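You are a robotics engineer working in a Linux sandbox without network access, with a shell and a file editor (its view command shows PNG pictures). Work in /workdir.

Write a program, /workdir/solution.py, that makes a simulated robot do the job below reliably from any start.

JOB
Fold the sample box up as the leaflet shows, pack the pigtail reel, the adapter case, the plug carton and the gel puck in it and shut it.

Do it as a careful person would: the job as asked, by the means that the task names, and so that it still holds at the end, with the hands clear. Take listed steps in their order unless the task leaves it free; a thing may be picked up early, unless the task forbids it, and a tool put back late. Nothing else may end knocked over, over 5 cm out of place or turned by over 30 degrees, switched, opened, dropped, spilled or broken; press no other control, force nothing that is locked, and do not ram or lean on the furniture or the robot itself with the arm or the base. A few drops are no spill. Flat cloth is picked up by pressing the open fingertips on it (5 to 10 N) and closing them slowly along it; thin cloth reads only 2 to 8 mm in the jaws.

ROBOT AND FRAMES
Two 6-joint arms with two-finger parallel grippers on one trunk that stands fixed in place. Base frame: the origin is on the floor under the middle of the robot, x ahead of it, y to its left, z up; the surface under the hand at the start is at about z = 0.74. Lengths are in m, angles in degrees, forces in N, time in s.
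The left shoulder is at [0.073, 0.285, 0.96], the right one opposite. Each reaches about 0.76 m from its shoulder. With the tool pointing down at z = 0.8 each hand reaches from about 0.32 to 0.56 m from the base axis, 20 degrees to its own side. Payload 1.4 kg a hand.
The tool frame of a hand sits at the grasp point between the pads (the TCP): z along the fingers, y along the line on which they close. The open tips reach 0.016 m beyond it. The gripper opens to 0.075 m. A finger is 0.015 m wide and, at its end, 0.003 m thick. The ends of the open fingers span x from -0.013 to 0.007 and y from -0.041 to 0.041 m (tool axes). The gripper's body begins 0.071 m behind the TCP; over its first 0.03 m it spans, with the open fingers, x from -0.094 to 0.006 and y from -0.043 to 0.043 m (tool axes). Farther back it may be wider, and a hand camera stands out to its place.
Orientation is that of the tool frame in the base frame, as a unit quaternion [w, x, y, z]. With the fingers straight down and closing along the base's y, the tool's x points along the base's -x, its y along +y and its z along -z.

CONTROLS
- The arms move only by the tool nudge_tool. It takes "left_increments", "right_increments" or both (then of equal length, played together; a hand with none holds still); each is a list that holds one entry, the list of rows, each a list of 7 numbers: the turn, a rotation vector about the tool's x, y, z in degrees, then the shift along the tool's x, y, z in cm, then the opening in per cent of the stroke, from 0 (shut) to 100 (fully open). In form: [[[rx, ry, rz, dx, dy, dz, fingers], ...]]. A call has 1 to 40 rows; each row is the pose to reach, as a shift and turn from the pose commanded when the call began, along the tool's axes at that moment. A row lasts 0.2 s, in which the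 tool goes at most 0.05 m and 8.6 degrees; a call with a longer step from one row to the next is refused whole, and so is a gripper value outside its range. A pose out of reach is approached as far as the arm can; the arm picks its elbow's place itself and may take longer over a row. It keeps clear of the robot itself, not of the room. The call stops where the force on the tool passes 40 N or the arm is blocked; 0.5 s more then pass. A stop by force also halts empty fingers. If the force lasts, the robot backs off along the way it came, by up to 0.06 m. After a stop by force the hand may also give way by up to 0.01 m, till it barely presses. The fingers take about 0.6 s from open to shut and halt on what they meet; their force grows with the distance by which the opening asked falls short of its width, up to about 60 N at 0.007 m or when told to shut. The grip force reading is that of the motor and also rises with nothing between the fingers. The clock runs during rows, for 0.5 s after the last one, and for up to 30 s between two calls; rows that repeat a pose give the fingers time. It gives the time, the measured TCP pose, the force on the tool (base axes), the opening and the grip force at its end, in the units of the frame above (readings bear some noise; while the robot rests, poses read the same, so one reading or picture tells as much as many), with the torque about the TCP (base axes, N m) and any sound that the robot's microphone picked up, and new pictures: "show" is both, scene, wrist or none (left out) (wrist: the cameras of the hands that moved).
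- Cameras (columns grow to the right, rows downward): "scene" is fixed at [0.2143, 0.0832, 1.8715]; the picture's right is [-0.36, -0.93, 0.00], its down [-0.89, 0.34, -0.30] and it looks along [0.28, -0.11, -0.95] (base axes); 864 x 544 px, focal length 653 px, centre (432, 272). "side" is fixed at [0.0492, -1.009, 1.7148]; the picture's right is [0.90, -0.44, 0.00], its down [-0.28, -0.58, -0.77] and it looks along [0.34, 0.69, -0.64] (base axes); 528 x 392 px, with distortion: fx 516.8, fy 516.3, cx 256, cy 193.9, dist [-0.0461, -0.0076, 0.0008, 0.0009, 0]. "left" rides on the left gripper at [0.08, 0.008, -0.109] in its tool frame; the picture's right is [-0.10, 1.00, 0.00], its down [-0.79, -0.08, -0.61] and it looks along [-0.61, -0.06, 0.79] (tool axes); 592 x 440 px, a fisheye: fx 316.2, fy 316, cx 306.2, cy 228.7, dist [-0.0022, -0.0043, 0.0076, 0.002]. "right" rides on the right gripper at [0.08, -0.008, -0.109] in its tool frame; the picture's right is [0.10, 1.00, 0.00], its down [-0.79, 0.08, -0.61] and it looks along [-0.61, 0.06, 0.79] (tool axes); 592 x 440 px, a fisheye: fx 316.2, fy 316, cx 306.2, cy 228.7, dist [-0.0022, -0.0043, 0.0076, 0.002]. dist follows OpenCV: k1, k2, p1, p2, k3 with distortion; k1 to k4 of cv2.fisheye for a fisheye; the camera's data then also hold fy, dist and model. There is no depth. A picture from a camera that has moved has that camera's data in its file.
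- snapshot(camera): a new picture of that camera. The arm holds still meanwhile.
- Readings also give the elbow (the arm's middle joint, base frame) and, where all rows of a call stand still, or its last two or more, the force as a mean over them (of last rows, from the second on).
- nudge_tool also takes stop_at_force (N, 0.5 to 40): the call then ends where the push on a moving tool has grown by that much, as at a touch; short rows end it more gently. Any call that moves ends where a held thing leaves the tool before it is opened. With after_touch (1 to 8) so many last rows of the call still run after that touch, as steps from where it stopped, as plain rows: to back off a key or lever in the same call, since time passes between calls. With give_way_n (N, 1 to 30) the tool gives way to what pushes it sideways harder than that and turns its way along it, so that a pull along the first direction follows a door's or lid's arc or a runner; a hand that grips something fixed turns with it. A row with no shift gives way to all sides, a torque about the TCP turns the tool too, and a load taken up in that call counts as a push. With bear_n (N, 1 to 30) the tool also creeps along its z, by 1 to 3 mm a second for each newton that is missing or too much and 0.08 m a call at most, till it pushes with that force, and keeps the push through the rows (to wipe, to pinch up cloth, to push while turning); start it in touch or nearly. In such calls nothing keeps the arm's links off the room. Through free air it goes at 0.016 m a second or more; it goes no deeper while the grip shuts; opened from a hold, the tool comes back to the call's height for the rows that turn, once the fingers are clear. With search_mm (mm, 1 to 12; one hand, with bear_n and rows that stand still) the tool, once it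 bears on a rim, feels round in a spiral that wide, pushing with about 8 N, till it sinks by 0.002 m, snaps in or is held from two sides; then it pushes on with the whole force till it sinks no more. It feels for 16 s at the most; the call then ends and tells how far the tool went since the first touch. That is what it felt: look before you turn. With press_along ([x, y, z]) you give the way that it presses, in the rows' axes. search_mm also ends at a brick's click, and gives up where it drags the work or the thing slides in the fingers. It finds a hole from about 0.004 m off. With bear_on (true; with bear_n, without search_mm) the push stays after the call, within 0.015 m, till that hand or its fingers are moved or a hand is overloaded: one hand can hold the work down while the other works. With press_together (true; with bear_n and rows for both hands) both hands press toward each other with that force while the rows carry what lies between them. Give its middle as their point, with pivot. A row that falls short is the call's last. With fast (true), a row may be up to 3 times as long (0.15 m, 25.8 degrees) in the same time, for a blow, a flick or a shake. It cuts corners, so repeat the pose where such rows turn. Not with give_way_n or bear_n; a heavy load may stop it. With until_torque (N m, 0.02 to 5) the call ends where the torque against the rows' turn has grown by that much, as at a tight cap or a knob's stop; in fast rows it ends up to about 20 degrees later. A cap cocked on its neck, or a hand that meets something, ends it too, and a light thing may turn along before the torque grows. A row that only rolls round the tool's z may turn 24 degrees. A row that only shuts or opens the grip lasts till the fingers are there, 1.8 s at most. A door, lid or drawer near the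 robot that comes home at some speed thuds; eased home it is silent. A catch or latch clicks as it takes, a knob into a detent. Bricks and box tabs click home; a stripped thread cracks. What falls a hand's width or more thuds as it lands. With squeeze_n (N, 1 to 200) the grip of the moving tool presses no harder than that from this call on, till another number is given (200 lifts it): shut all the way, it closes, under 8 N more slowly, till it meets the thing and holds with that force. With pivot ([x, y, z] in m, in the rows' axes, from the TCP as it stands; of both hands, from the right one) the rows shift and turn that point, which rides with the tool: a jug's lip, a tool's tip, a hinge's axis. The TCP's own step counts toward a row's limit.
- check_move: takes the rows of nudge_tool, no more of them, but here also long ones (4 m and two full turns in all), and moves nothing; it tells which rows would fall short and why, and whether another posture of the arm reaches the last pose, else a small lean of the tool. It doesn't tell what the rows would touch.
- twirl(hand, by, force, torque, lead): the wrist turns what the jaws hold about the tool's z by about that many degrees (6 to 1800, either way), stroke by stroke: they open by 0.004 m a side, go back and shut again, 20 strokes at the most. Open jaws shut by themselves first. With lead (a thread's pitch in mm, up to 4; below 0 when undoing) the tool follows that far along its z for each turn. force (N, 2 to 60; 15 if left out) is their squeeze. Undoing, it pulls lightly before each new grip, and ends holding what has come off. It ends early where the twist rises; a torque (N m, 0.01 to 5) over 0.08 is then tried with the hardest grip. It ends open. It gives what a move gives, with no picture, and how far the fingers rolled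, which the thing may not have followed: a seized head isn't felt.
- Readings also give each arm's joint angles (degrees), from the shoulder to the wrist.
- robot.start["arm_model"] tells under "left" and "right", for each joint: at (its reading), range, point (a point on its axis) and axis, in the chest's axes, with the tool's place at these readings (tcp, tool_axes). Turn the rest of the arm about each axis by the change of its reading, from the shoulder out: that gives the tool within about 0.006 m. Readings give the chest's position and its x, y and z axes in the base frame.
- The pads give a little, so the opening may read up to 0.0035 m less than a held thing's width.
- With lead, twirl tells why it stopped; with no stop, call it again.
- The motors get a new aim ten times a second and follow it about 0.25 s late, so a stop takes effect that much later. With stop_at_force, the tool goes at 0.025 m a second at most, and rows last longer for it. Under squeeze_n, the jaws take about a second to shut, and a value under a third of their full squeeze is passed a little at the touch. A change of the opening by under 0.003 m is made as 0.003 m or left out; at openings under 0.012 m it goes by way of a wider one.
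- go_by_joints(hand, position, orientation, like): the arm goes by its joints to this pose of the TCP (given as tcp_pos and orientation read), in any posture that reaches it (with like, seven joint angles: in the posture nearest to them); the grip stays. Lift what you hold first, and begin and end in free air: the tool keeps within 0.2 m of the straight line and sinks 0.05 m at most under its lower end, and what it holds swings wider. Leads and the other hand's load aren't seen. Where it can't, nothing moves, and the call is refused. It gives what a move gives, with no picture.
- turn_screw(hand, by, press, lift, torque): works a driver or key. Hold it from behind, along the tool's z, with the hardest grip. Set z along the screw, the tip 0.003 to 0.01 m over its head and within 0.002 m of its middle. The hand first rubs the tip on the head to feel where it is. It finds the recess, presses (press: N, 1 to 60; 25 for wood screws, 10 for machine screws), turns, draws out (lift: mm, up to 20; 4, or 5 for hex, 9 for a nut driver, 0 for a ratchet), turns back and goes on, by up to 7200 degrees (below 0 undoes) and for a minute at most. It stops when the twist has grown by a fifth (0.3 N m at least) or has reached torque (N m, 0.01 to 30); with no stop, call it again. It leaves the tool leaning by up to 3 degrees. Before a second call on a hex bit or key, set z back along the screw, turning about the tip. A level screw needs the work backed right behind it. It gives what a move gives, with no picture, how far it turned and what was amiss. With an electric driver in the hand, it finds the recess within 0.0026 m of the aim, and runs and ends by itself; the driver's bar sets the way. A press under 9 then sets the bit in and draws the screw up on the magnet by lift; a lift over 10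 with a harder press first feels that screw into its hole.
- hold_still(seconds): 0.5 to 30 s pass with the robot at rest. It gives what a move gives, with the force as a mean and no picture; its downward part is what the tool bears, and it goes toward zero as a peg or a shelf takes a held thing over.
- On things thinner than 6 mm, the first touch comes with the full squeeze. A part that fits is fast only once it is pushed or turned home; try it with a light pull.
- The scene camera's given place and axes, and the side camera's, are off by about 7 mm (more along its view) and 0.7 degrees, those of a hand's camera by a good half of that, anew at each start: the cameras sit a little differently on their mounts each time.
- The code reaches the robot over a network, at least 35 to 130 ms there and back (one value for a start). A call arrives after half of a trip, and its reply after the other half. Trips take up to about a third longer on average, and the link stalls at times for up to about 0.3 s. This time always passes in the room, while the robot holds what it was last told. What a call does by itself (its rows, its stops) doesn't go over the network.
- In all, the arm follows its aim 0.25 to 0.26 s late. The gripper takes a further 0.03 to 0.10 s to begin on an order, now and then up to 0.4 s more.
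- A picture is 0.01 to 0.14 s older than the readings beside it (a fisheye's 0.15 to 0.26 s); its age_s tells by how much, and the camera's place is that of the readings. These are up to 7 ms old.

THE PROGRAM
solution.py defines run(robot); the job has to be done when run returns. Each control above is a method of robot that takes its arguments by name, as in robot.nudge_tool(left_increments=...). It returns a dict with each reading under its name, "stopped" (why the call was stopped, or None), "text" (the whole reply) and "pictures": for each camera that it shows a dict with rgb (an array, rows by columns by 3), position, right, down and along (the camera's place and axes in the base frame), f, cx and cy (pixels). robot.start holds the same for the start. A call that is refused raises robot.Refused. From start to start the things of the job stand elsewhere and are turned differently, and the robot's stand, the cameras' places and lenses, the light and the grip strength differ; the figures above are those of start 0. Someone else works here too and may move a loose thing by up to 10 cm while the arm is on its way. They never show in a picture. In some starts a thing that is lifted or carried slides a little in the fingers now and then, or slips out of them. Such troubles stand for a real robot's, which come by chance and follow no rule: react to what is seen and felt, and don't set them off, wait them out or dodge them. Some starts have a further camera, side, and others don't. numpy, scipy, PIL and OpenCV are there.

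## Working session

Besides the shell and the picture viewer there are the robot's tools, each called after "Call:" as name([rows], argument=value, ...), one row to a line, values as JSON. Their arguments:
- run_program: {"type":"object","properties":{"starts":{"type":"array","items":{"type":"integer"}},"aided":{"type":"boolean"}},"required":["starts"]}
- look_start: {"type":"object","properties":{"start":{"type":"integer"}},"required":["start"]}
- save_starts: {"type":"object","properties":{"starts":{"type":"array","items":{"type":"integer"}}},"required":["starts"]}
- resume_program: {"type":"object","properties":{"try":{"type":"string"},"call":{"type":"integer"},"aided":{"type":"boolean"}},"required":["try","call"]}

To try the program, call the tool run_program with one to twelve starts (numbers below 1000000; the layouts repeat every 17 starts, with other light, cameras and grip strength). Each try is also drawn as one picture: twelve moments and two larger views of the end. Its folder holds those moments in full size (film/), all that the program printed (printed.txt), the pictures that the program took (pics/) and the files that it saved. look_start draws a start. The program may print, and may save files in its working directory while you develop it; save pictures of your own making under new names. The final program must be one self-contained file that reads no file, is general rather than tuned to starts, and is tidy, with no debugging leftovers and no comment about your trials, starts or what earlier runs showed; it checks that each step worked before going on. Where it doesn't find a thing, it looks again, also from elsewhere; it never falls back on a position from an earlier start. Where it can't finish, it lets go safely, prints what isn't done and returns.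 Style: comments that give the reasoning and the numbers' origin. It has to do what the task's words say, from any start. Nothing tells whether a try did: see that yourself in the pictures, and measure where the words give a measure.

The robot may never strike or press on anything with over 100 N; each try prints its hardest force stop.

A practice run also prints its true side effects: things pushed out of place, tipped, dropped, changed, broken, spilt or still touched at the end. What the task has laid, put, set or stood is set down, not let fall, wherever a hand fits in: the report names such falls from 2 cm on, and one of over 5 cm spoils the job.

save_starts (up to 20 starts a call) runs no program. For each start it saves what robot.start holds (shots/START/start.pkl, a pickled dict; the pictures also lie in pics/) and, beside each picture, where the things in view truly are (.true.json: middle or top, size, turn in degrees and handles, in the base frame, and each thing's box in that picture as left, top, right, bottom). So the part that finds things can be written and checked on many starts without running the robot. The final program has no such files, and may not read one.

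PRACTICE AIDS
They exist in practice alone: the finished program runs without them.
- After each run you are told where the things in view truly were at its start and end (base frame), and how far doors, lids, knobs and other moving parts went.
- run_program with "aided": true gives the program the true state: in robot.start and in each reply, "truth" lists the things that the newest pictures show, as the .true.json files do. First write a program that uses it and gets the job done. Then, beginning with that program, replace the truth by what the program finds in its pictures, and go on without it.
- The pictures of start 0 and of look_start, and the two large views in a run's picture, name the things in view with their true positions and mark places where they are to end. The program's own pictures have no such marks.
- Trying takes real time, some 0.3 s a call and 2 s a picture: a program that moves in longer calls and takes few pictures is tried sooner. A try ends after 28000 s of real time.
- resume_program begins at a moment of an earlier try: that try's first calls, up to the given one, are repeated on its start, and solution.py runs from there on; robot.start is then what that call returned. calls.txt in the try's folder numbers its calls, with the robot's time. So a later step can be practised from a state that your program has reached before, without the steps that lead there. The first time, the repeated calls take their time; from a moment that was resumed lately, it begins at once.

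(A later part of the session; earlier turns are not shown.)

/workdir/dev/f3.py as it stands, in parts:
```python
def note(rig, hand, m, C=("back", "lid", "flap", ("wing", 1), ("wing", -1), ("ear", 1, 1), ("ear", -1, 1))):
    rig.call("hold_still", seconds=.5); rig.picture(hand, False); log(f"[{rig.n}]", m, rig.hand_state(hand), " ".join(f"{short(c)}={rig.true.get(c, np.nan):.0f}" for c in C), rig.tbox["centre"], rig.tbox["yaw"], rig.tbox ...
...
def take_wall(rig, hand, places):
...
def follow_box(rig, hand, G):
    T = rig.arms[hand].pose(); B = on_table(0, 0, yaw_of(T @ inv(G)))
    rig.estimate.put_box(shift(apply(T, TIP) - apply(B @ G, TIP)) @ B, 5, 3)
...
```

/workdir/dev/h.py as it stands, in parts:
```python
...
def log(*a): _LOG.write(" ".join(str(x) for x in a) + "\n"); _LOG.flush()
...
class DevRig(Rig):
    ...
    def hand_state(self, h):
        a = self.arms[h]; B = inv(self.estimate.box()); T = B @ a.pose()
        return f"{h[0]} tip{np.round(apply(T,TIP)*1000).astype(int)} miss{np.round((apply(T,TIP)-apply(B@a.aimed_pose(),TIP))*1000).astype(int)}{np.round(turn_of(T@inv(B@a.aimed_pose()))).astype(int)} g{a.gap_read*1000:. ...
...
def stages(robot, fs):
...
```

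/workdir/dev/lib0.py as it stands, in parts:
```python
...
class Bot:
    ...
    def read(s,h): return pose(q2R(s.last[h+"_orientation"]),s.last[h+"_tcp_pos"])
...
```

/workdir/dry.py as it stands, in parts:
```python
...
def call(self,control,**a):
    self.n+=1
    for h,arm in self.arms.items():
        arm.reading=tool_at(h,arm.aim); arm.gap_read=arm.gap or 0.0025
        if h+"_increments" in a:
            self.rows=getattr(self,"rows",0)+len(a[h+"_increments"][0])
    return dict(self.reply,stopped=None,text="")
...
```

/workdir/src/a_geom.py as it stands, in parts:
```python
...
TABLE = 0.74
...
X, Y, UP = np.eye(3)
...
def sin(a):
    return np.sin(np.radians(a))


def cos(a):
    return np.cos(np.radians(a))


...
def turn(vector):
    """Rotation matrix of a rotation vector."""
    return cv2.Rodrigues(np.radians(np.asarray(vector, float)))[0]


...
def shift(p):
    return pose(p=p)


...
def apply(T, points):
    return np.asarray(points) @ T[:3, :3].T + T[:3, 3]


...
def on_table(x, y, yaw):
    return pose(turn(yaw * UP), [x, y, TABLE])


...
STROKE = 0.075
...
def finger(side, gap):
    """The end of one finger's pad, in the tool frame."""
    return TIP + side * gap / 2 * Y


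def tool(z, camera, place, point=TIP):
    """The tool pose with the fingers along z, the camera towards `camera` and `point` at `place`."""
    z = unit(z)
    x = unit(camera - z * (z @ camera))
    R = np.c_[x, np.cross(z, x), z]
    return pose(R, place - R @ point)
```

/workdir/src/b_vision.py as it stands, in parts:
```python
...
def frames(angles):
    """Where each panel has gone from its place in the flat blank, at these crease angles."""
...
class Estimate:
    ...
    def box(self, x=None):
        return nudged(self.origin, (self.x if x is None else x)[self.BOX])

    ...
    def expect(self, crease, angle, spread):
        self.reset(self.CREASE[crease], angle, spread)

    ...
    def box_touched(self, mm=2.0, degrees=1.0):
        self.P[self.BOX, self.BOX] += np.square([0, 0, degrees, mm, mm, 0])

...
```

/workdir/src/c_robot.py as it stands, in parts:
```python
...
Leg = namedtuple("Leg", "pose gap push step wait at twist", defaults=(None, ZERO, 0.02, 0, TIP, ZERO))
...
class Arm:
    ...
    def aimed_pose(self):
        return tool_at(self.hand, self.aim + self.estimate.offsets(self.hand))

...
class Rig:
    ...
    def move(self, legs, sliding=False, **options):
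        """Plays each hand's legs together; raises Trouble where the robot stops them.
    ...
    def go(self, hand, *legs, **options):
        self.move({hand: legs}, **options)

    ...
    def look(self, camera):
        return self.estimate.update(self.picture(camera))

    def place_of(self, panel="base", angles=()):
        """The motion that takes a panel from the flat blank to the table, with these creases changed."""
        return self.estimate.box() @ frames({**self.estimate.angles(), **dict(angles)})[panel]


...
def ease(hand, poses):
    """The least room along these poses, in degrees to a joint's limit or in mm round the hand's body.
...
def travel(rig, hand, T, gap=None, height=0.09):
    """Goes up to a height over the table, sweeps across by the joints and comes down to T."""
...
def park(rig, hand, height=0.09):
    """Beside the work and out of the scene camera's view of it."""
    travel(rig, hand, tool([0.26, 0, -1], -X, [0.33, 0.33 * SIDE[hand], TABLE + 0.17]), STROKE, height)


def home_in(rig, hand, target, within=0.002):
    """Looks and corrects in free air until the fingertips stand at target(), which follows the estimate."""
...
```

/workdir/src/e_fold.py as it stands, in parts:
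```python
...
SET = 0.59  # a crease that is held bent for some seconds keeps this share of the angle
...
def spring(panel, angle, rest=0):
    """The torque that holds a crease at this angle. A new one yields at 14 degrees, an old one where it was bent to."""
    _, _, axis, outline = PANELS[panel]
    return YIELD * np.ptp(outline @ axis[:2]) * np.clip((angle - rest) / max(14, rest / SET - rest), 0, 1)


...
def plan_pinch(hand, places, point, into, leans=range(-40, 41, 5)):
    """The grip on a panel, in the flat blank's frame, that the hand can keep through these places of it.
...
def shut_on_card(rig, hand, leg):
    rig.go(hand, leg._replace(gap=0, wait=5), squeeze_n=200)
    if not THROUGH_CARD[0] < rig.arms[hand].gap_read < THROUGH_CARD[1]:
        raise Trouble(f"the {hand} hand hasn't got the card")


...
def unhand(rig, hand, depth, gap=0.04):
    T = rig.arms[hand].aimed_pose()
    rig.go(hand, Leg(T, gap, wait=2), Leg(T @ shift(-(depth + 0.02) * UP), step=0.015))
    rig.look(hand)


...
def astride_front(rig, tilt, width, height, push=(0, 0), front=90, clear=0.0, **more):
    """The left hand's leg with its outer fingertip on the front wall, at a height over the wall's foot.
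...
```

Call:
resume_program(try="045_start8", call=444, aided=true)

```text
start 8: the program ran to its end; ended at 717 s after 72 calls; force stops 0; side effects: wb box front is still touched; wb box inner is still touched; picture: runs/049_start8/film.png
truly, at the start (base frame, m): sample box middle [0.405, -0.031, 0.741], turned -89.0 degrees; pigtail reel middle [0.48, 0.312, 0.75], turned 4.0 degrees; sample box inside top [0.406, -0.031, 0.743], turned -89.0 degrees; adapter case middle [0.579, -0.227, 0.75], turned -121.0 degrees; plug carton middle [0.269, 0.209, 0.749], turned -17.0 degrees; gel puck middle [0.45, -0.275, 0.749], turned 174.0 degrees; sample box left front ear middle [0.302, 0.082, 0.741], turned to -0.0 degrees (shut 90.0, open 0.0); sample box left side middle [0.403, 0.083, 0.741], turned to 0.0 degrees (shut 90.0, open 0.0); sample box front wall middle [0.305, -0.032, 0.741], turned to -0.0 degrees (shut 90.0, open 0.0); sample box wall top middle [0.279, -0.032, 0.741], turned to -0.0 degrees (shut 90.0, open 0.0); sample box inner wall middle [0.254, -0.032, 0.741], turned to 0.0 degrees (shut 90.0, open 0.0); sample box left back ear middle [0.502, 0.084, 0.741], turned to 0.0 degrees (shut 90.0, open 0.0); sample box back wall middle [0.504, -0.03, 0.741], turned to -0.0 degrees (shut 90.0, open 0.0); sample box right front ear middle [0.304, -0.146, 0.741], turned to -0.0 degrees (shut 90.0, open 0.0); sample box left lid wing middle [0.6, 0.076, 0.741], turned to 0.0 degrees (shut 90.0, open 0.0); sample box right side middle [0.406, -0.145, 0.741], turned to 0.0 degrees (shut 90.0, open 0.0)
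truly, at the end (base frame, m): sample box middle [0.457, -0.005, 0.765], turned 152.0 degrees; pigtail reel middle [0.355, 0.446, 0.75], turned 17.0 degrees; sample box inside top [0.457, -0.006, 0.767], turned 152.0 degrees; adapter case middle [0.453, -0.444, 0.75], turned 179.0 degrees; plug carton middle [0.461, 0.48, 0.749], turned 0.0 degrees; gel puck middle [0.366, -0.446, 0.749], turned 83.0 degrees; sample box inner wall middle [0.492, 0.061, 0.766], turned to 98.5 degrees (shut 90.0, open 0.0); sample box front wall middle [0.495, 0.066, 0.763], turned to 89.5 degrees (shut 90.0, open 0.0); sample box wall top middle [0.497, 0.069, 0.786], turned to 82.0 degrees (shut 90.0, open 0.0); sample box right front ear middle [0.438, 0.093, 0.764], turned to 89.6 degrees (shut 90.0, open 0.0); sample box left side middle [0.542, -0.042, 0.786], turned to 88.8 degrees (shut 90.0, open 0.0); sample box right side middle [0.38, 0.045, 0.786], turned to 88.9 degrees (shut 90.0, open 0.0); sample box lid flap middle [0.362, -0.184, 0.948], turned to 0.3 degrees (shut 90.0, open 0.0); sample box right lid wing middle [0.316, -0.083, 0.892], turned to 87.4 degrees (shut 90.0, open 0.0); sample box left back ear middle [0.485, -0.094, 0.81], turned to 83.1 degrees (shut 90.0, open 0.0); sample box right back ear middle [0.368, -0.031, 0.81], turned to 83.1 degrees (shut 90.0, open 0.0)
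truly, parts that move: sample box left front ear turns from 90 (shut) to 0 (open) degrees: -0 at the start, -0 to 89.6 on the way, 89.6 at the end; sample box left side turns from 90 (shut) to 0 (open) degrees: 0 at the start, 0 to 88.9 on the way, 88.8 at the end; sample box front wall turns from 90 (shut) to 0 (open) degrees: -0 at the start, -0 to 89.6 on the way, 89.5 at the end; sample box wall top turns from 90 (shut) to 0 (open) degrees: -0 at the start, -0 to 82.6 on the way, 82 at the end; sample box inner wall turns from 90 (shut) to 0 (open) degrees: 0 at the start, 0 to 98.8 on the way, 98.5 at the end; sample box left back ear turns from 90 (shut) to 0 (open) degrees: 0 at the start, 0 to 84 on the way, 83.1 at the end; sample box back wall turns from 90 (shut) to 0 (open) degrees: -0 at the start, -0 to 36.7 on the way, 32.5 at the end; sample box right front ear turns from 90 (shut) to 0 (open) degrees: -0 at the start, -0 to 89.6 on the way, 89.6 at the end
```

```bash
cd /workdir; ./lg | cut -c1-200
```

```text
[447] look left n78 l tip[ -1 -72  21] miss[ 3 -6 -2][-2  0  0] g8.6/60 F[3 1 3] box 0.425 0.032 14 y130 t10 e[-3 -4 -3]-1 front=90/89 top=83/81 inner=98/98 back=37/36 S+=89/88 E+-=90/88 E++=84/83 S-=
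[449] look right n196 r tip[-219  322  134] miss[ 0 -2  0][0 1 0] g74.5/0 F[ 0 -1  0] box 0.425 0.032 14 y130 t10 e[-3 -4 -1]-1 
[452] look right n312 r tip[-139  230  115] miss[ 0  0 -2][1 1 0] g39.5/0 F[0 0 0] box 0.425 0.032 14 y130 t11 e[-4 -5 -1]-1 
[455] look right n291 r tip[-133  223  108] miss[ 0  1 -2][0 0 0] g39.5/0 F[0 0 1] box 0.425 0.031 15 y130 t11 e[-3 -4 -2]-1 
[458] look right n293 r tip[-130  223  106] miss[ 2  3 -4][ 1 -1  0] g39.5/0 F[ 1  1 -1] box 0.425 0.031 15 y130 t11 e[-3 -4 -2]-1 lid=-0/2
[463] ('pinched', 30) r tip[-118  200   94] miss[-2  0  0][0 0 0] g1.9/60 F[-2  1  1] back=37 lid=1 flap=0 W+=0 W-=0 E++=84 E-+=84 [0.424, 0.031, 0.756] 130.0 11
[466] 80 r tip[-94 180 119] miss[-2 -2  2][0 0 0] g1.9/60 F[-1  0  2] back=37 lid=3 flap=0 W+=0 W-=80 E++=84 E-+=84 [0.424, 0.031, 0.756] 131.0 11
[469] 135 r tip[-66 184 115] miss[ 1 -2  4][0 0 0] g1.9/60 F[ 0 -1  1] back=37 lid=3 flap=0 W+=0 W-=135 E++=84 E-+=84 [0.424, 0.03, 0.756] 131.0 11
[472] 150 r tip[-60 188 111] miss[ 2 -2  4][0 1 0] g1.9/60 F[ 1 -1  2] back=37 lid=3 flap=0 W+=0 W-=150 E++=84 E-+=84 [0.424, 0.03, 0.756] 131.0 11
[477] look right n259 r tip[-80 213 189] miss[ 3  1 -2][1 0 0] g29.8/0 F[-1  1 -1] box 0.425 0.030 15 y131 t11 e[-3 -4 -1]-1 top=82/80 lid=-0/-1 W-=88/89
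[479] off r tip[-80 212 189] miss[ 3  1 -2][1 0 0] g29.8/0 F[ 1 -1 -1] back=37 lid=-0 flap=0 W+=0 W-=88 E++=84 E-+=84 [0.425, 0.03, 0.756] 131.0 11
=== mark wing1 call 480 t=673
[483] look left n65 l tip[ -1 -72  21] miss[ 4  4 -6][ 1 -1 -1] g8.6/60 F[5 2 3] box 0.456 -0.004 23 y152 t17 e[-2 -3 -4]-1 
[485] look right n257 r tip[ 32 234 154] miss[ 3 -1 -1][ 0 -1  0] g29.8/0 F[ 0  0 -1] box 0.456 -0.004 23 y152 t17 e[-3 -3 -3]-1 back=37/34 W-=88/88
[488] look right n230 r tip[136 237 103] miss[ 1 -2 -4][2 0 0] g39.9/0 F[0 0 0] box 0.457 -0.004 23 y152 t17 e[-5 -4 -2]-2 
[491] look right n228 r tip[132 224 101] miss[ 0 -3  0][0 0 0] g39.9/0 F[1 0 1] box 0.457 -0.004 23 y152 t17 e[-5 -4 -2]-2 back=34/34
[494] look right n229 r tip[132 225 100] miss[ 1 -2 -2][1 0 0] g39.9/0 F[ 1 -1  2] box 0.457 -0.004 23 y152 t17 e[-5 -4 -2]-2 top=82/79
[499] ('pinched', 30) r tip[117 203  87] miss[ 1 -2  0][0 0 0] g1.9/60 F[1 0 0] back=34 lid=2 flap=0 W+=-0 W-=88 E++=83 E-+=83 [0.457, -0.004, 0.764] 152.0 17
[502] 80 r tip[ 91 184 112] miss[-1 -5  0][-1  0  1] g2.1/60 F[-1  0 -1] back=34 lid=-0 flap=0 W+=79 W-=88 E++=83 E-+=83 [0.458, -0.004, 0.764] 152.0 17
[505] 135 r tip[ 64 191 104] miss[-3 -2  0][-1  1  0] g1.9/60 F[-1 -1  0] back=33 lid=-0 flap=0 W+=134 W-=88 E++=83 E-+=83 [0.457, -0.004, 0.765] 152.0 18
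[508] 150 r tip[ 60 195  99] miss[-2 -2 -1][-1  1  0] g2.1/60 F[-1 -1  0] back=33 lid=-1 flap=0 W+=149 W-=88 E++=83 E-+=83 [0.457, -0.004, 0.765] 152.0 18
[513] look right n250 r tip[ 93 228 180] miss[ 1  4 -1][ 1  0 -1] g29.8/0 F[-1 -1 -1] box 0.457 -0.005 24 y152 t18 e[-4 -3 -3]-1 W+=87/86
[515] off r tip[ 93 228 181] miss[ 1  4 -1][ 1  0 -1] g29.8/0 F[ 0  1 -2] back=32 lid=1 flap=0 W+=87 W-=88 E++=83 E-+=83 [0.457, -0.005, 0.765] 152.0 18
=== mark wing2 call 516 t=717
```

```bash
cd /workdir; cat >> dev/f3.py <<'EOF'
def s_flap(rig):
    E, hand, top = rig.estimate, "right", 100
    goal = on_table(.43, .04, 183); rig.go("left", Leg(goal @ rig.G, push=-6 * UP, step=.008)); follow_box(rig, "left", rig.G); E.expect("back", 34, 4); rig.look("left"); rig.look("right")
    rest = E.angles()["back"]
    def place(a): return rig.place_of("flap", {"flap": a, "back": np.interp(a, (50, top), (rest, rest - 10))})
    G = plan_pinch(hand, [place(a) for a in (0, 35, 70, top)], (0, .279), -Y)
    def before(b=.034): return rig.place_of("flap") @ G @ shift(-b * UP)
    travel(rig, hand, before(.05), .04, .2); home_in(rig, hand, before, .003)
    rig.go(hand, Leg(before(0), step=.01)); shut_on_card(rig, hand, Leg(before(0))); note(rig, hand, "pinched")
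    def leg(a, torque): return Leg(place(a) @ G, twist=torque * E.box()[:3, 0])
    for angles in ((10, 20, 35, 50), (65, 80, top)):
        rig.go(hand, *[leg(a, spring("flap", a)) for a in angles]); note(rig, hand, angles[-1])
    rig.call("hold_still", seconds=4)
    rig.go(hand, *[leg(a, spring("flap", a, SET * top)) for a in np.linspace(top, SET * top, 6)])
    E.expect("flap", SET * top, 5); E.expect("back", rest, 4); E.expect("lid", 0, 3); E.box_touched()
    unhand(rig, hand, .025, .03); note(rig, hand, "off")
    unhand(rig, "left", .025, .03); park(rig, "left")
    travel(rig, hand, tool([0.26, 0, -1], -X, [0.33, -0.36, TABLE + 0.17]), STROKE, 0.19); rig.look("right"); rig.look("scene")
def fence(rig, force=0, height=0, back=0):
    B = rig.estimate.box(); z = Y * sin(50) - UP * cos(50)
    return Leg(B @ tool(z, X, np.array([0, -.08 - back, .003 + height])), 0, -force * UP, .008)
def on_lid(rig, back, lid, u, tilt, clear=0, normal=0, **more):
    """the right hand's shut fingertips on the lid's outer face"""
    B, F = rig.estimate.box(), frames({"back": back, "lid": lid})["lid"]
    T = tool(-Y * sin(tilt) - UP * cos(tilt), X, apply(F, [0, .1213 + u, -.002 - clear]))
    return Leg(B @ T, 0, normal * (B @ F)[:3, 2], .012)._replace(**more)
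def s_over(rig):
    E = rig.estimate; rest = E.angles()["back"]
    travel(rig, "left", fence(rig, 0, .012, .005).pose, 0); home_in(rig, "left", lambda: fence(rig, 0, .012, .005).pose, .004)
    rig.go("left", fence(rig, 0, 0, .002), fence(rig, 12, 0, .002))
    travel(rig, "right", on_lid(rig, rest, 0, .2, 70, .02).pose, 0, .15)
    rig.go("right", on_lid(rig, rest, 0, .115, 70, .012)); note(rig, "right", "under")
    for path in (((50, 2, 70), (70, 6, 68), (90, 11, 65)), ((92, 25, 60), (92, 38, 55)), ((92, 48, 50),), ((92, 58, 45),), ((92, 66, 40),)):
        rig.go("right", *[on_lid(rig, b, l, .115, t, normal=2) for b, l, t in path]); note(rig, "right", path[-1])
def run(robot): stages(robot, [("wing2", None), ("flap", s_flap), ("over", s_over)])
EOF
./mk f3; echo "049_start8 wing2" > resume.txt; python3 dry.py
```

```text
easiest right (-5, 1) 16
mark flap 533 95
Traceback (most recent call last):
  File "<string>", line 1364, in stages
  File "<string>", line 1470, in s_over
  File "<string>", line 794, in travel
  File "<string>", line 738, in go
  File "<string>", line 717, in move
  File "<string>", line 668, in rows
Trouble: a pose is out of the right hand's reach
```

```bash
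cd /workdir; python3 - <<'EOF'
s=open('dev/f3.py').read()
s=s.replace("T = tool(-Y * sin(tilt) - UP * cos(tilt), X, apply(F, [0, .1213 + u, -.002 - clear]))","R = turn(-np.interp(tilt, (30, 70), (15, 40)) * UP); T = tool(R @ (-Y * sin(tilt) - UP * cos(tilt)), R @ X, apply(F, [0, .1213 + u, -.002 - clear]))")
s=s.replace('''    travel(rig, "right", on_lid(rig, rest, 0, .2''','''    log([round(ease("right", [on_lid(rig, *a).pose])) for a in ((rest, 0, .17, 70, .02), (rest, 0, .115, 70), (70, 6, .115, 68), (90, 11, .115, 65), (90, 38, .115, 55), (90, 66, .115, 40))])
    travel(rig, "right", on_lid(rig, rest, 0, .17''')
open('dev/f3.py','w').write(s)
EOF
./mk f3; python3 dry.py
```

```text
easiest right (-5, 1) 16
mark flap 533 95
mark over 548 162
```

Call:
resume_program(try="049_start8", call=516, aided=true)

```text
start 8: the program ran to its end; ended at 791 s after 64 calls; force stops 0; side effects: wb box back is still touched; wb box flap is still touched; wb box front is still touched; wb box roll is still touched; picture: runs/050_start8/film.png
truly, at the start (base frame, m): sample box middle [0.405, -0.031, 0.741], turned -89.0 degrees; pigtail reel middle [0.48, 0.312, 0.75], turned 4.0 degrees; sample box inside top [0.406, -0.031, 0.743], turned -89.0 degrees; adapter case middle [0.579, -0.227, 0.75], turned -121.0 degrees; plug carton middle [0.269, 0.209, 0.749], turned -17.0 degrees; gel puck middle [0.45, -0.275, 0.749], turned 174.0 degrees; sample box left front ear middle [0.302, 0.082, 0.741], turned to -0.0 degrees (shut 90.0, open 0.0); sample box left side middle [0.403, 0.083, 0.741], turned to 0.0 degrees (shut 90.0, open 0.0); sample box front wall middle [0.305, -0.032, 0.741], turned to -0.0 degrees (shut 90.0, open 0.0);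 sample box wall top middle [0.279, -0.032, 0.741], turned to -0.0 degrees (shut 90.0, open 0.0); sample box inner wall middle [0.254, -0.032, 0.741], turned to 0.0 degrees (shut 90.0, open 0.0); sample box left back ear middle [0.502, 0.084, 0.741], turned to 0.0 degrees (shut 90.0, open 0.0); sample box back wall middle [0.504, -0.03, 0.741], turned to -0.0 degrees (shut 90.0, open 0.0); sample box right front ear middle [0.304, -0.146, 0.741], turned to -0.0 degrees (shut 90.0, open 0.0); sample box left lid wing middle [0.6, 0.076, 0.741], turned to 0.0 degrees (shut 90.0, open 0.0); sample box right side middle [0.406, -0.145, 0.741], turned to 0.0 degrees (shut 90.0, open 0.0)
truly, at the end (base frame, m): sample box middle [0.463, 0.078, 0.82], turned -160.0 degrees; pigtail reel middle [0.355, 0.446, 0.75], turned 17.0 degrees; sample box inside top [0.463, 0.079, 0.822], turned -160.0 degrees; adapter case middle [0.453, -0.444, 0.75], turned 179.0 degrees; plug carton middle [0.461, 0.48, 0.749], turned 0.0 degrees; gel puck middle [0.366, -0.446, 0.749], turned 83.0 degrees; sample box back wall middle [0.47, 0.076, 0.899], turned to 90.7 degrees (shut 90.0, open 0.0); sample box wall top middle [0.436, 0.141, 0.768], turned to 81.3 degrees (shut 90.0, open 0.0); sample box front wall middle [0.442, 0.122, 0.756], turned to 90.6 degrees (shut 90.0, open 0.0); sample box inner wall middle [0.443, 0.12, 0.763], turned to 97.7 degrees (shut 90.0, open 0.0); sample box right back ear middle [0.407, 0.055, 0.9], turned to 92.8 degrees (shut 90.0, open 0.0); sample box left back ear middle [0.532, 0.1, 0.89], turned to 92.8 degrees (shut 90.0, open 0.0); sample box lid middle [0.448, 0.15, 0.951], turned to -19.2 degrees (shut 90.0, open 0.0); sample box right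 side middle [0.37, 0.068, 0.835], turned to 88.8 degrees (shut 90.0, open 0.0); sample box right lid wing middle [0.361, 0.132, 0.947], turned to 87.4 degrees (shut 90.0, open 0.0); sample box left side middle [0.542, 0.129, 0.82], turned to 88.8 degrees (shut 90.0, open 0.0)
truly, parts that move: sample box left front ear turns from 90 (shut) to 0 (open) degrees: -0 at the start, -0 to 89.6 on the way, 89.6 at the end; sample box left side turns from 90 (shut) to 0 (open) degrees: 0 at the start, 0 to 88.9 on the way, 88.8 at the end; sample box front wall turns from 90 (shut) to 0 (open) degrees: -0 at the start, -0 to 90.6 on the way, 90.6 at the end; sample box wall top turns from 90 (shut) to 0 (open) degrees: -0 at the start, -0 to 82.6 on the way, 81.3 at the end; sample box inner wall turns from 90 (shut) to 0 (open) degrees: 0 at the start, 0 to 98.8 on the way, 97.7 at the end; sample box left back ear turns from 90 (shut) to 0 (open) degrees: 0 at the start, 0 to 92.9 on the way, 92.8 at the end; sample box back wall turns from 90 (shut) to 0 (open) degrees: -0 at the start, -0 to 90.7 on the way, 90.7 at the end; sample box right front ear turns from 90 (shut) to 0 (open) degrees: -0 at the start, -0 to 89.6 on the way, 89.6 at the end
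```

```bash
cd /workdir; ./lg | cut -c1-200
```

```text
[519] look left n85 l tip[ -1 -72  18] miss[-4 -1 -4][1 0 0] g8.6/60 F[-4  1  4] box 0.436 0.046 1 y-176 t1 e[-4 -3 -1]-1 front=90/89 top=82/79 inner=98/99 back=32/32 S+=89/88 E+-=90/88 E++=83/83 W+=8
[521] look right n297 r tip[148 144 263] miss[2 3 1][ 1  0 -1] g29.8/0 F[ 1  0 -1] box 0.436 0.046 1 y-176 t1 e[-2 -2 -1]-1 
[524] look right n231 r tip[  2 289 141] miss[0 0 0][1 0 0] g39.9/0 F[0 1 0] box 0.436 0.046 1 y-175 t0 e[-3 -3 -1]-2 
[527] look right n219 r tip[  2 276 129] miss[-1  1 -1][1 0 0] g39.9/0 F[ 1  1 -1] box 0.436 0.047 1 y-175 t0 e[-3 -5 -1]-2 
[531] pinched r tip[  1 248 111] miss[ 0  1 -1][0 0 0] g2.1/60 F[0 0 0] back=32 lid=-0 flap=1 W+=87 W-=88 E++=83 E-+=83 [0.436, 0.047, 0.742] -175.0 0
[534] 50 r tip[  0 237 118] miss[-1  1  0][0 0 0] g2.1/60 F[3 0 0] back=32 lid=2 flap=48 W+=87 W-=88 E++=83 E-+=83 [0.435, 0.046, 0.741] -175.0 0
[537] 100 r tip[ -1 244  86] miss[-1  2 -2][0 0 1] g2.1/60 F[2 1 1] back=32 lid=0 flap=100 W+=87 W-=88 E++=83 E-+=83 [0.436, 0.046, 0.742] -175.0 0
[542] look right n262 r tip[  9 234 154] miss[ 4 -1 -4][ 0 -1  0] g30.0/0 F[ 0  2 -1] box 0.435 0.046 1 y-175 t0 e[-2 -5 -1]-1 back=32/31 flap=58/58
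[544] off r tip[  9 234 155] miss[ 4 -1 -3][ 0 -1  0] g30.0/0 F[ 0  0 -1] back=32 lid=0 flap=58 W+=87 W-=88 E++=83 E-+=83 [0.435, 0.046, 0.742] -175.0 0
[547] look left n163 l tip[  5 -75  63] miss[ 0 -4 -4][0 0 1] g29.6/0 F[ 0  0 -1] box 0.435 0.046 0 y-175 t0 e[-3 -4  0]-1 S+=89/89
[551] look right n221 r tip[130 387 171] miss[ 0 -5  1][ 0 -1  0] g74.8/0 F[0 0 0] box 0.435 0.046 0 y-175 t0 e[-3 -4  0]-1 
[552] look scene n352  box 0.435 0.046 0 y-175 t0 e[-3 -4  0]-1 
=== mark flap call 553 t=762
[556] look left n94 l tip[  0 -89  13] miss[ 1 -1 -3][ 1 -1  0] g0.0/46 F[1 0 0] box 0.435 0.046 0 y-175 t0 e[-3 -4  0]-1 
[559] look left n102 l tip[  2 -84  12] miss[ 2  1 -2][0 0 0] g0.0/46 F[ 0  0 -1] box 0.435 0.046 0 y-175 t0 e[-3 -5  0]-1 
[24, 31, 36, 42, 49, 59]
[564] under r tip[  2 225  67] miss[ 2  3 -2][1 0 0] g0.0/46 F[0 0 0] back=32 lid=-0 flap=58 W+=87 W-=88 E++=83 E-+=83 [0.435, 0.046, 0.741] -175.0 0
[567] (90, 11, 65) r tip[  6  56 152] miss[ 6 -2 -8][ 1 -1  1] g0.0/46 F[2 1 0] back=54 lid=2 flap=58 W+=87 W-=88 E++=86 E-+=86 [0.435, 0.062, 0.784] -174.0 34
[570] (92, 38, 55) r tip[ -4   9 142] miss[-4  6  5][-1  0  0] g0.0/46 F[4 8 5] back=91 lid=2 flap=58 W+=87 W-=88 E++=90 E-+=90 [0.436, 0.067, 0.802] -174.0 47
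[573] (92, 48, 50) r tip[-24  -7 150] miss[-24   4  27][-3  5 -1] g0.0/47 F[2 7 7] back=91 lid=1 flap=58 W+=87 W-=88 E++=93 E-+=93 [0.455, 0.068, 0.806] -164.0 59
[576] (92, 58, 45) r tip[-30 -21 156] miss[-30   2  49][-6  6 -1] g0.0/46 F[ 3 10 12] back=91 lid=-9 flap=58 W+=87 W-=88 E++=93 E-+=93 [0.459, 0.072, 0.813] -162.0 64
[579] (92, 66, 40) r tip[-36 -35 162] miss[-36  -5  69][-9  7 -1] g0.0/46 F[ 3 10 16] back=91 lid=-19 flap=58 W+=87 W-=88 E++=93 E-+=93 [0.463, 0.078, 0.82] -160.0 70
=== mark over call 580 t=791
```

```bash
cd /workdir; cat >> dev/f3.py <<'EOF'
def at_back(rig, back, lid, u, tilt, gap, clear=0, normal=0, brace=0, **more):
    """the right hand's upper fingertip on the lid's outer face"""
    B, F = rig.estimate.box(), frames({"back": back, "lid": lid})["lid"]
    R = turn(-np.interp(tilt, (35, 70), (8, 40)) * UP) @ turn(0 * Y); z = R @ (-Y * sin(tilt) - UP * cos(tilt))
    z = turn(np.interp(tilt, (35, 70), (8, 0)) * Y) @ z
    point = finger(-1, gap)
    T = tool(z, R @ X, apply(F, [0, .1213 + u, -.001 - clear]), point)
    if (T[:3, :3] @ -Y)[2] < 0: point = finger(1, gap); T = tool(z, R @ X, apply(F, [0, .1213 + u, -.001 - clear]), point)
    return Leg(B @ T, gap, normal * (B @ F)[:3, 2] - brace * B[:3, 1], .012, at=point)._replace(**more)
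U = .055
def s_over(rig):
    E = rig.estimate; rest = E.angles()["back"]
    G = take_wall(rig, "left", [E.box()]); rig.go("left", Leg(E.box() @ G, push=-6 * UP))
    travel(rig, "right", at_back(rig, rest, 0, .16, 70, 0, .025).pose, 0, .15)
    rig.go("right", at_back(rig, rest, 0, .1, 70, 0, .015), at_back(rig, 45, 0, .075, 70, 0, .006)); note(rig, "right", "under")
    rig.go("right", at_back(rig, 60, 2, U, 68, 0, 0, 1.5), at_back(rig, 75, 5, U, 66, .01, 0, 2), at_back(rig, 91, 10, U, 63, .025, 0, 3), at_back(rig, 92, 26, U, 56, .04, 0, 4)); note(rig, "right", "up")
    rig.go("left", astride_front(rig, 0, .01, .022, gap=0), astride_front(rig, 0, .035, .026, (3, 0), wait=1), astride_front(rig, 25, .035, .032, (3, 0)), astride_front(rig, 55, .035, .036, (3, 0)), astride_front(rig, 55, .018, .036, (3, 0)), sliding=True); note(rig, "left", "fence")
    for lid, tilt, gap in ((40, 48, .05), (50, 42, .055), (58, 37, .058), (66, 33, .06)):
        rig.go("right", at_back(rig, 91, lid, U, tilt, gap, 0, 4, wait=1), sliding=True); note(rig, "right", lid)
    for c, a in (("back", 90), ("lid", 66)): E.expect(c, a, 5)
    E.box_touched(4, 2)
    rig.go("left", astride_front(rig, 55, .018, .036, clear=.04), astride_front(rig, 55, 0, .08, clear=.04)); rig.look("left"); rig.look("right"); rig.look("scene"); note(rig, "left", "free")
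def run(robot): stages(robot, [("flap", None), ("over", s_over)])
EOF
./mk f3; echo "050_start8 flap" > resume.txt; python3 dry.py
```

```text
easiest left (0, -1) 35
wall grip [ 0.  0. -1.] [ 1. -0.  0.] 0.0025
mark over 573 96
```

Call:
resume_program(try="050_start8", call=553, aided=true)

```text
start 8: the program ran to its end; ended at 802 s after 36 calls; force stops 0; side effects: wb box back is still touched; wb box lid is still touched; picture: runs/051_start8/film.png
truly, at the start (base frame, m): sample box middle [0.405, -0.031, 0.741], turned -89.0 degrees; pigtail reel middle [0.48, 0.312, 0.75], turned 4.0 degrees; sample box inside top [0.406, -0.031, 0.743], turned -89.0 degrees; adapter case middle [0.579, -0.227, 0.75], turned -121.0 degrees; plug carton middle [0.269, 0.209, 0.749], turned -17.0 degrees; gel puck middle [0.45, -0.275, 0.749], turned 174.0 degrees; sample box left front ear middle [0.302, 0.082, 0.741], turned to -0.0 degrees (shut 90.0, open 0.0); sample box left side middle [0.403, 0.083, 0.741], turned to 0.0 degrees (shut 90.0, open 0.0); sample box front wall middle [0.305, -0.032, 0.741], turned to -0.0 degrees (shut 90.0, open 0.0); sample box wall top middle [0.279, -0.032, 0.741], turned to -0.0 degrees (shut 90.0, open 0.0); sample box inner wall middle [0.254, -0.032, 0.741], turned to 0.0 degrees (shut 90.0, open 0.0); sample box left back ear middle [0.502, 0.084, 0.741], turned to 0.0 degrees (shut 90.0, open 0.0); sample box back wall middle [0.504, -0.03, 0.741], turned to -0.0 degrees (shut 90.0, open 0.0); sample box right front ear middle [0.304, -0.146, 0.741], turned to -0.0 degrees (shut 90.0, open 0.0); sample box left lid wing middle [0.6, 0.076, 0.741], turned to 0.0 degrees (shut 90.0, open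 0.0); sample box right side middle [0.406, -0.145, 0.741], turned to 0.0 degrees (shut 90.0, open 0.0)
truly, at the end (base frame, m): sample box middle [0.439, 0.046, 0.741], turned -175.0 degrees; pigtail reel middle [0.355, 0.446, 0.75], turned 17.0 degrees; sample box inside top [0.439, 0.044, 0.743], turned -175.0 degrees; adapter case middle [0.453, -0.444, 0.75], turned 179.0 degrees; plug carton middle [0.461, 0.48, 0.749], turned 0.0 degrees; gel puck middle [0.366, -0.446, 0.749], turned 83.0 degrees; sample box back wall middle [0.445, -0.03, 0.764], turned to 90.5 degrees (shut 90.0, open 0.0); sample box lid middle [0.439, 0.038, 0.809], turned to 71.1 degrees (shut 90.0, open 0.0); sample box lid flap middle [0.433, 0.119, 0.82], turned to 57.1 degrees (shut 90.0, open 0.0); sample box wall top middle [0.433, 0.119, 0.787], turned to 81.7 degrees (shut 90.0, open 0.0); sample box right back ear middle [0.379, -0.033, 0.764], turned to 90.0 degrees (shut 90.0, open 0.0); sample box front wall middle [0.432, 0.123, 0.764], turned to 89.4 degrees (shut 90.0, open 0.0); sample box left back ear middle [0.511, -0.021, 0.764], turned to 90.0 degrees (shut 90.0, open 0.0); sample box inner wall middle [0.433, 0.115, 0.765], turned to 97.3 degrees (shut 90.0, open 0.0); sample box right lid wing middle [0.351, 0.038, 0.794], turned to 87.4 degrees (shut 90.0, open 0.0); sample box right front ear middle [0.369, 0.114, 0.765], turned to 89.6 degrees (shut 90.0, open 0.0)
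truly, parts that move: sample box left front ear turns from 90 (shut) to 0 (open) degrees: -0 at the start, -0 to -0 on the way, -0 at the end; sample box left side turns from 90 (shut) to 0 (open) degrees: 0 at the start, 0 to 88.8 on the way, 88.8 at the end; sample box front wall turns from 90 (shut) to 0 (open) degrees: -0 at the start, -0 to 90.5 on the way, 89.4 at the end; sample box wall top turns from 90 (shut) to 0 (open) degrees: -0 at the start, -0 to 82.2 on the way, 81.7 at the end; sample box inner wall turns from 90 (shut) to 0 (open) degrees: 0 at the start, 0 to 98.8 on the way, 97.3 at the end; sample box left back ear turns from 90 (shut) to 0 (open) degrees: 0 at the start, 0 to 90.2 on the way, 90 at the end; sample box back wall turns from 90 (shut) to 0 (open) degrees: -0 at the start, -0 to 90.6 on the way, 90.5 at the end; sample box right front ear turns from 90 (shut) to 0 (open) degrees: -0 at the start, -0 to 90.7 on the way, 89.6 at the end
```

```bash
cd /workdir; ./lg | cut -c1-200
```

```text
[556] look left n160 l tip[  0 -72  62] miss[ 0  0 -1][0 0 0] g50.0/0 F[0 0 1] box 0.435 0.046 0 y-175 t0 e[-3 -4  0]-1 front=89/89 top=81/79 inner=98/99 back=32/30 flap=58/58 S+=89/89 E+-=90/88 E++=8
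wall grip [ 0.  0. -1.] [ 1. -0.  0.] 0.0086
[562] under r tip[  2 171  77] miss[ 2  4 -3][1 0 0] g0.0/46 F[ 0  0 -1] back=43 lid=0 flap=58 W+=87 W-=88 E++=83 E-+=83 [0.435, 0.046, 0.742] -175.0 0
[565] up r tip[ 4 61 83] miss[-1  0  4][-1  1  0] g39.9/0 F[0 2 3] back=91 lid=27 flap=58 W+=87 W-=88 E++=90 E-+=90 [0.435, 0.046, 0.742] -175.0 0
[568] fence l tip[ -1 -73  41] miss[-1  1 -3][0 0 0] g17.8/1 F[ 1 -3  1] back=91 lid=30 flap=58 W+=87 W-=88 E++=90 E-+=90 [0.434, 0.048, 0.742] -176.0 0
[571] 40 r tip[ 4 58 71] miss[-1  1  1][0 0 0] g50.0/1 F[1 2 4] back=91 lid=38 flap=58 W+=87 W-=88 E++=90 E-+=90 [0.439, 0.048, 0.741] -175.0 0
[574] 50 r tip[ 4 55 67] miss[-1  2  3][-1  0  0] g54.8/0 F[1 4 6] back=91 lid=44 flap=57 W+=87 W-=88 E++=90 E-+=90 [0.439, 0.048, 0.741] -175.0 0
[577] 58 r tip[ 4 54 64] miss[0 1 5][-1 -1 -1] g57.8/0 F[2 4 7] back=91 lid=51 flap=57 W+=87 W-=88 E++=90 E-+=90 [0.439, 0.047, 0.741] -175.0 0
[580] 66 r tip[ 4 53 48] miss[ 0  3 -5][0 0 0] g60.9/1 F[1 2 4] back=90 lid=69 flap=57 W+=87 W-=88 E++=90 E-+=90 [0.439, 0.046, 0.741] -175.0 0
[583] look left n162 l tip[   6 -118   77] miss[ 3  1 -6][ 1 -1  0] g0.0/46 F[ 0  0 -1] box 0.439 0.046 0 y-175 t0 e[-5 -6  0]-1 inner=97/99 back=90/93 lid=71/68 E++=90/83 E-+=90/83
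[585] look right n127 r tip[ 6 54 48] miss[ 1  2 -6][1 0 0] g60.9/1 F[0 1 3] box 0.439 0.046 0 y-175 t0 e[-4 -4  0]-1 back=90/91
[586] look scene n239  box 0.439 0.046 0 y-175 t0 e[-4 -5  0]-1 
[588] free l tip[   5 -118   77] miss[ 3  1 -6][ 1 -1  0] g0.0/46 F[-1  0  1] back=90 lid=71 flap=57 W+=87 W-=88 E++=90 E-+=90 [0.439, 0.046, 0.741] -175.0 0
=== mark over call 589 t=802
```

```bash
cd /workdir; cat >> dev/f3.py <<'EOF'
def on_flap(rig, lid, flap, r, tilt, force, clear=0, down=0, **more):
    B, F = rig.estimate.box(), frames({"back": 90.5, "lid": lid, "flap": flap})["flap"]
    T = tool(Y * sin(tilt) - UP * cos(tilt), X, apply(F, [0, .2645 + r, -.002 - clear]))
    return Leg(B @ T, 0, B[:3, :3] @ np.array([0, force, -down]), .006)._replace(**more)
def s_tuck(rig):
    E = rig.estimate; A = E.angles(); lid, flap = A["lid"], A["flap"]; log(lid, flap)
    rig.go("left", on_flap(rig, lid, flap, .029, 55, 0, .012)); home_in(rig, "left", lambda: on_flap(rig, lid, flap, .029, 55, 0, .012).pose)
    for l, f, force in ((lid, flap + 3, 2), (lid, 75, 5), (lid, 90, 7), (lid, 104, 8), (76, 104, 8), (80, 102, 8), (83, 100, 8)):
        rig.move({"left": [on_flap(rig, l, f, .029 if l < 80 else .024, 55, force, down=(l > 75) * 2, wait=2)], "right": [at_back(rig, 91, l, U, 33 - (l - 68) * .7, .06, 0, 5, force, wait=2)]}, sliding=True)
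        note(rig, "left", (l, f)); log("     ", rig.hand_state("right"))
    rig.move({"left": [on_flap(rig, 83, 100, .02, 55, 0, .03, wait=2)], "right": [at_back(rig, 91, 88, U, 20, .06, 0, 12, 0, wait=2)]}, sliding=True); note(rig, "left", "left off")
    T = rig.arms["right"].aimed_pose(); rig.go("right", Leg(T), Leg(shift(.03 * UP + .02 * E.box()[:3, 1]) @ T), sliding=True); note(rig, "right", "right off")
    rig.call("hold_still", seconds=10); note(rig, "right", "later")
def run(robot): stages(robot, [("over", None), ("tuck", s_tuck)])
EOF
./mk f3; echo "051_start8 over" > resume.txt; python3 dry.py
```

```text
70.07791350027678 57.88133063009206
      r tip[ 4 49 50] miss[0 0 0][0 0 0] g60.0/1 F[0 1 2]
      r tip[ 4 49 50] miss[0 0 0][0 0 0] g60.0/1 F[0 1 2]
      r tip[ 4 49 50] miss[0 0 0][0 0 0] g60.0/1 F[0 1 2]
      r tip[ 4 49 50] miss[0 0 0][0 0 0] g60.0/1 F[0 1 2]
      r tip[ 4 49 47] miss[0 0 0][0 0 0] g60.0/1 F[0 1 2]
      r tip[ 4 49 44] miss[0 0 0][0 0 0] g60.0/1 F[0 1 2]
      r tip[ 4 48 42] miss[0 0 0][0 0 0] g60.0/1 F[0 1 2]
mark tuck 610 84
```

Call:
resume_program(try="051_start8", call=589, aided=true)

```text
start 8: the program ran to its end; ended at 843 s after 37 calls; force stops 0; side effects: wb box lid is still touched; picture: runs/052_start8/film.png
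truly, at the start (base frame, m): sample box middle [0.405, -0.031, 0.741], turned -89.0 degrees; pigtail reel middle [0.48, 0.312, 0.75], turned 4.0 degrees; sample box inside top [0.406, -0.031, 0.743], turned -89.0 degrees; adapter case middle [0.579, -0.227, 0.75], turned -121.0 degrees; plug carton middle [0.269, 0.209, 0.749], turned -17.0 degrees; gel puck middle [0.45, -0.275, 0.749], turned 174.0 degrees; sample box left front ear middle [0.302, 0.082, 0.741], turned to -0.0 degrees (shut 90.0, open 0.0); sample box left side middle [0.403, 0.083, 0.741], turned to 0.0 degrees (shut 90.0, open 0.0); sample box front wall middle [0.305, -0.032, 0.741], turned to -0.0 degrees (shut 90.0, open 0.0); sample box wall top middle [0.279, -0.032, 0.741], turned to -0.0 degrees (shut 90.0, open 0.0); sample box inner wall middle [0.254, -0.032, 0.741], turned to 0.0 degrees (shut 90.0, open 0.0); sample box left back ear middle [0.502, 0.084, 0.741], turned to 0.0 degrees (shut 90.0, open 0.0); sample box back wall middle [0.504, -0.03, 0.741], turned to -0.0 degrees (shut 90.0, open 0.0); sample box right front ear middle [0.304, -0.146, 0.741], turned to -0.0 degrees (shut 90.0, open 0.0); sample box left lid wing middle [0.6, 0.076, 0.741], turned to 0.0 degrees (shut 90.0, open 0.0); sample box right side middle [0.406, -0.145, 0.741], turned to 0.0 degrees (shut 90.0, open 0.0)
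truly, at the end (base frame, m): sample box middle [0.425, 0.072, 0.742], turned -176.0 degrees; pigtail reel middle [0.355, 0.446, 0.75], turned 17.0 degrees; adapter case middle [0.453, -0.444, 0.75], turned 179.0 degrees; plug carton middle [0.461, 0.48, 0.749], turned 0.0 degrees; gel puck middle [0.366, -0.446, 0.749], turned 83.0 degrees; sample box wall top middle [0.421, 0.146, 0.787], turned to 81.7 degrees (shut 90.0, open 0.0); sample box lid flap middle [0.42, 0.156, 0.787], turned to 23.9 degrees (shut 90.0, open 0.0); sample box front wall middle [0.42, 0.149, 0.764], turned to 89.4 degrees (shut 90.0, open 0.0); sample box back wall middle [0.43, -0.004, 0.764], turned to 90.6 degrees (shut 90.0, open 0.0); sample box lid middle [0.426, 0.068, 0.79], turned to 86.7 degrees (shut 90.0, open 0.0); sample box right front ear middle [0.357, 0.142, 0.765], turned to 89.6 degrees (shut 90.0, open 0.0); sample box left back ear middle [0.496, 0.004, 0.764], turned to 90.2 degrees (shut 90.0, open 0.0); sample box right back ear middle [0.364, -0.005, 0.764], turned to 90.2 degrees (shut 90.0, open 0.0); sample box left lid wing middle [0.513, 0.077, 0.773], turned to 88.4 degrees (shut 90.0, open 0.0); sample box left side middle [0.517, 0.078, 0.764], turned to 88.9 degrees (shut 90.0, open 0.0); sample box right lid wing middle [0.338, 0.066, 0.773], turned to 87.4 degrees (shut 90.0, open 0.0)
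truly, parts that move: sample box left front ear turns from 90 (shut) to 0 (open) degrees: -0 at the start, -0 to -0 on the way, -0 at the end; sample box left side turns from 90 (shut) to 0 (open) degrees: 0 at the start, 0 to 88.9 on the way, 88.9 at the end; sample box front wall turns from 90 (shut) to 0 (open) degrees: -0 at the start, -0 to 90.5 on the way, 89.4 at the end; sample box wall top turns from 90 (shut) to 0 (open) degrees: -0 at the start, -0 to 82.2 on the way, 81.7 at the end; sample box inner wall turns from 90 (shut) to 0 (open) degrees: 0 at the start, 0 to 98.5 on the way, 97.3 at the end; sample box left back ear turns from 90 (shut) to 0 (open) degrees: 0 at the start, 0 to 90.2 on the way, 90.2 at the end; sample box back wall turns from 90 (shut) to 0 (open) degrees: -0 at the start, -0 to 90.6 on the way, 90.6 at the end; sample box right front ear turns from 90 (shut) to 0 (open) degrees: -0 at the start, -0 to 89.6 on the way, 89.6 at the end
```

```bash
cd /workdir; ./lg | cut -c1-200
```

```text
70.07791350027678 57.88133063009206
[592] look left n203 l tip[ -1 -95  85] miss[ 0 -1 -4][ 0 -1  0] g0.0/46 F[-2 -1 -1] box 0.439 0.046 0 y-175 t0 e[-4 -5  0]-1 front=89/89 top=82/79 inner=97/99 back=90/91 lid=71/70 flap=57/58 S+=89/89
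[595] look left n202 l tip[ -1 -92  88] miss[-1 -1  0][0 0 0] g0.0/46 F[-2 -1 -2] box 0.439 0.046 0 y-175 t0 e[-4 -5  0]-1 
[598] (np.float64(70.07791350027678), np.float64(60.88133063009206)) l tip[  4 -78  74] miss[ 3  4 -3][ 0 -1  0] g0.0/46 F[0 0 2] back=90 lid=82 flap=57 W+=87 W-=88 E++=90 E-+=90 [0.435, 0.051, 0.741]
      r tip[11 47 38] miss[  7  -2 -12][ 0 -1  0] g60.9/0 F[2 1 2]
[601] (np.float64(70.07791350027678), 75) l tip[  2 -68  72] miss[ 2 10  0][ 1 -1 -1] g0.0/46 F[-1 -1  0] back=90 lid=82 flap=57 W+=87 W-=88 E++=90 E-+=90 [0.433, 0.054, 0.741] -176.0 0
      r tip[12 43 39] miss[  8  -6 -11][ 0 -1  1] g60.9/0 F[1 2 1]
[604] (np.float64(70.07791350027678), 90) l tip[  6 -57  71] miss[ 6 15  3][ 2 -1 -1] g0.0/46 F[1 0 0] back=90 lid=79 flap=57 W+=87 W-=88 E++=90 E-+=90 [0.427, 0.062, 0.741] -176.0 0
      r tip[17 35 41] miss[ 14 -14  -9][-1 -1  2] g60.9/0 F[-1  0  1]
[607] (np.float64(70.07791350027678), 104) l tip[  3 -47  72] miss[ 3 18  7][ 3  0 -2] g0.0/46 F[-1  0  1] back=90 lid=78 flap=57 W+=87 W-=88 E++=90 E-+=90 [0.426, 0.063, 0.741] -176.0 0
      r tip[18 33 43] miss[ 15 -16  -7][-1 -2  2] g60.9/0 F[1 1 1]
[610] (76, 104) l tip[  4 -49  57] miss[ 4 17  7][ 3  0 -2] g0.0/46 F[0 0 3] back=90 lid=84 flap=51 W+=87 W-=88 E++=90 E-+=90 [0.425, 0.073, 0.741] -176.0 0
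      r tip[20 23 40] miss[ 16 -25  -7][-3 -1  3] g60.9/0 F[ 1  1 -1]
[613] (80, 102) l tip[  4 -49  56] miss[ 4 19 10][ 4  0 -2] g0.0/46 F[0 0 4] back=90 lid=84 flap=46 W+=87 W-=88 E++=90 E-+=90 [0.425, 0.073, 0.741] -176.0 0
      r tip[19 22 38] miss[ 15 -26  -6][-4 -1  3] g60.9/0 F[1 1 0]
[616] (83, 100) l tip[  5 -48  54] miss[ 5 21 16][ 5  0 -2] g0.0/46 F[1 0 5] back=90 lid=85 flap=40 W+=87 W-=88 E++=90 E-+=90 [0.425, 0.073, 0.741] -176.0 0
      r tip[18 22 38] miss[ 14 -27  -4][-4 -1  3] g60.9/0 F[3 2 2]
[619] left off l tip[  1 -87  53] miss[ 1 11 13][ 5 -1 -1] g0.0/46 F[1 2 4] back=90 lid=87 flap=23 W+=87 W-=88 E++=90 E-+=90 [0.425, 0.072, 0.741] -176.0 0
[622] right off r tip[ 6 64 70] miss[ 2 -5  1][-1 -1  0] g60.9/0 F[-1  0 -2] back=90 lid=87 flap=24 W+=87 W-=88 E++=90 E-+=90 [0.425, 0.072, 0.741] -176.0 0
[625] later r tip[ 6 64 70] miss[ 2 -4  2][-1 -1  0] g60.9/0 F[-1  0  0] back=91 lid=87 flap=24 W+=87 W-=88 E++=90 E-+=90 [0.425, 0.072, 0.742] -176.0 0
=== mark tuck call 626 t=843
```

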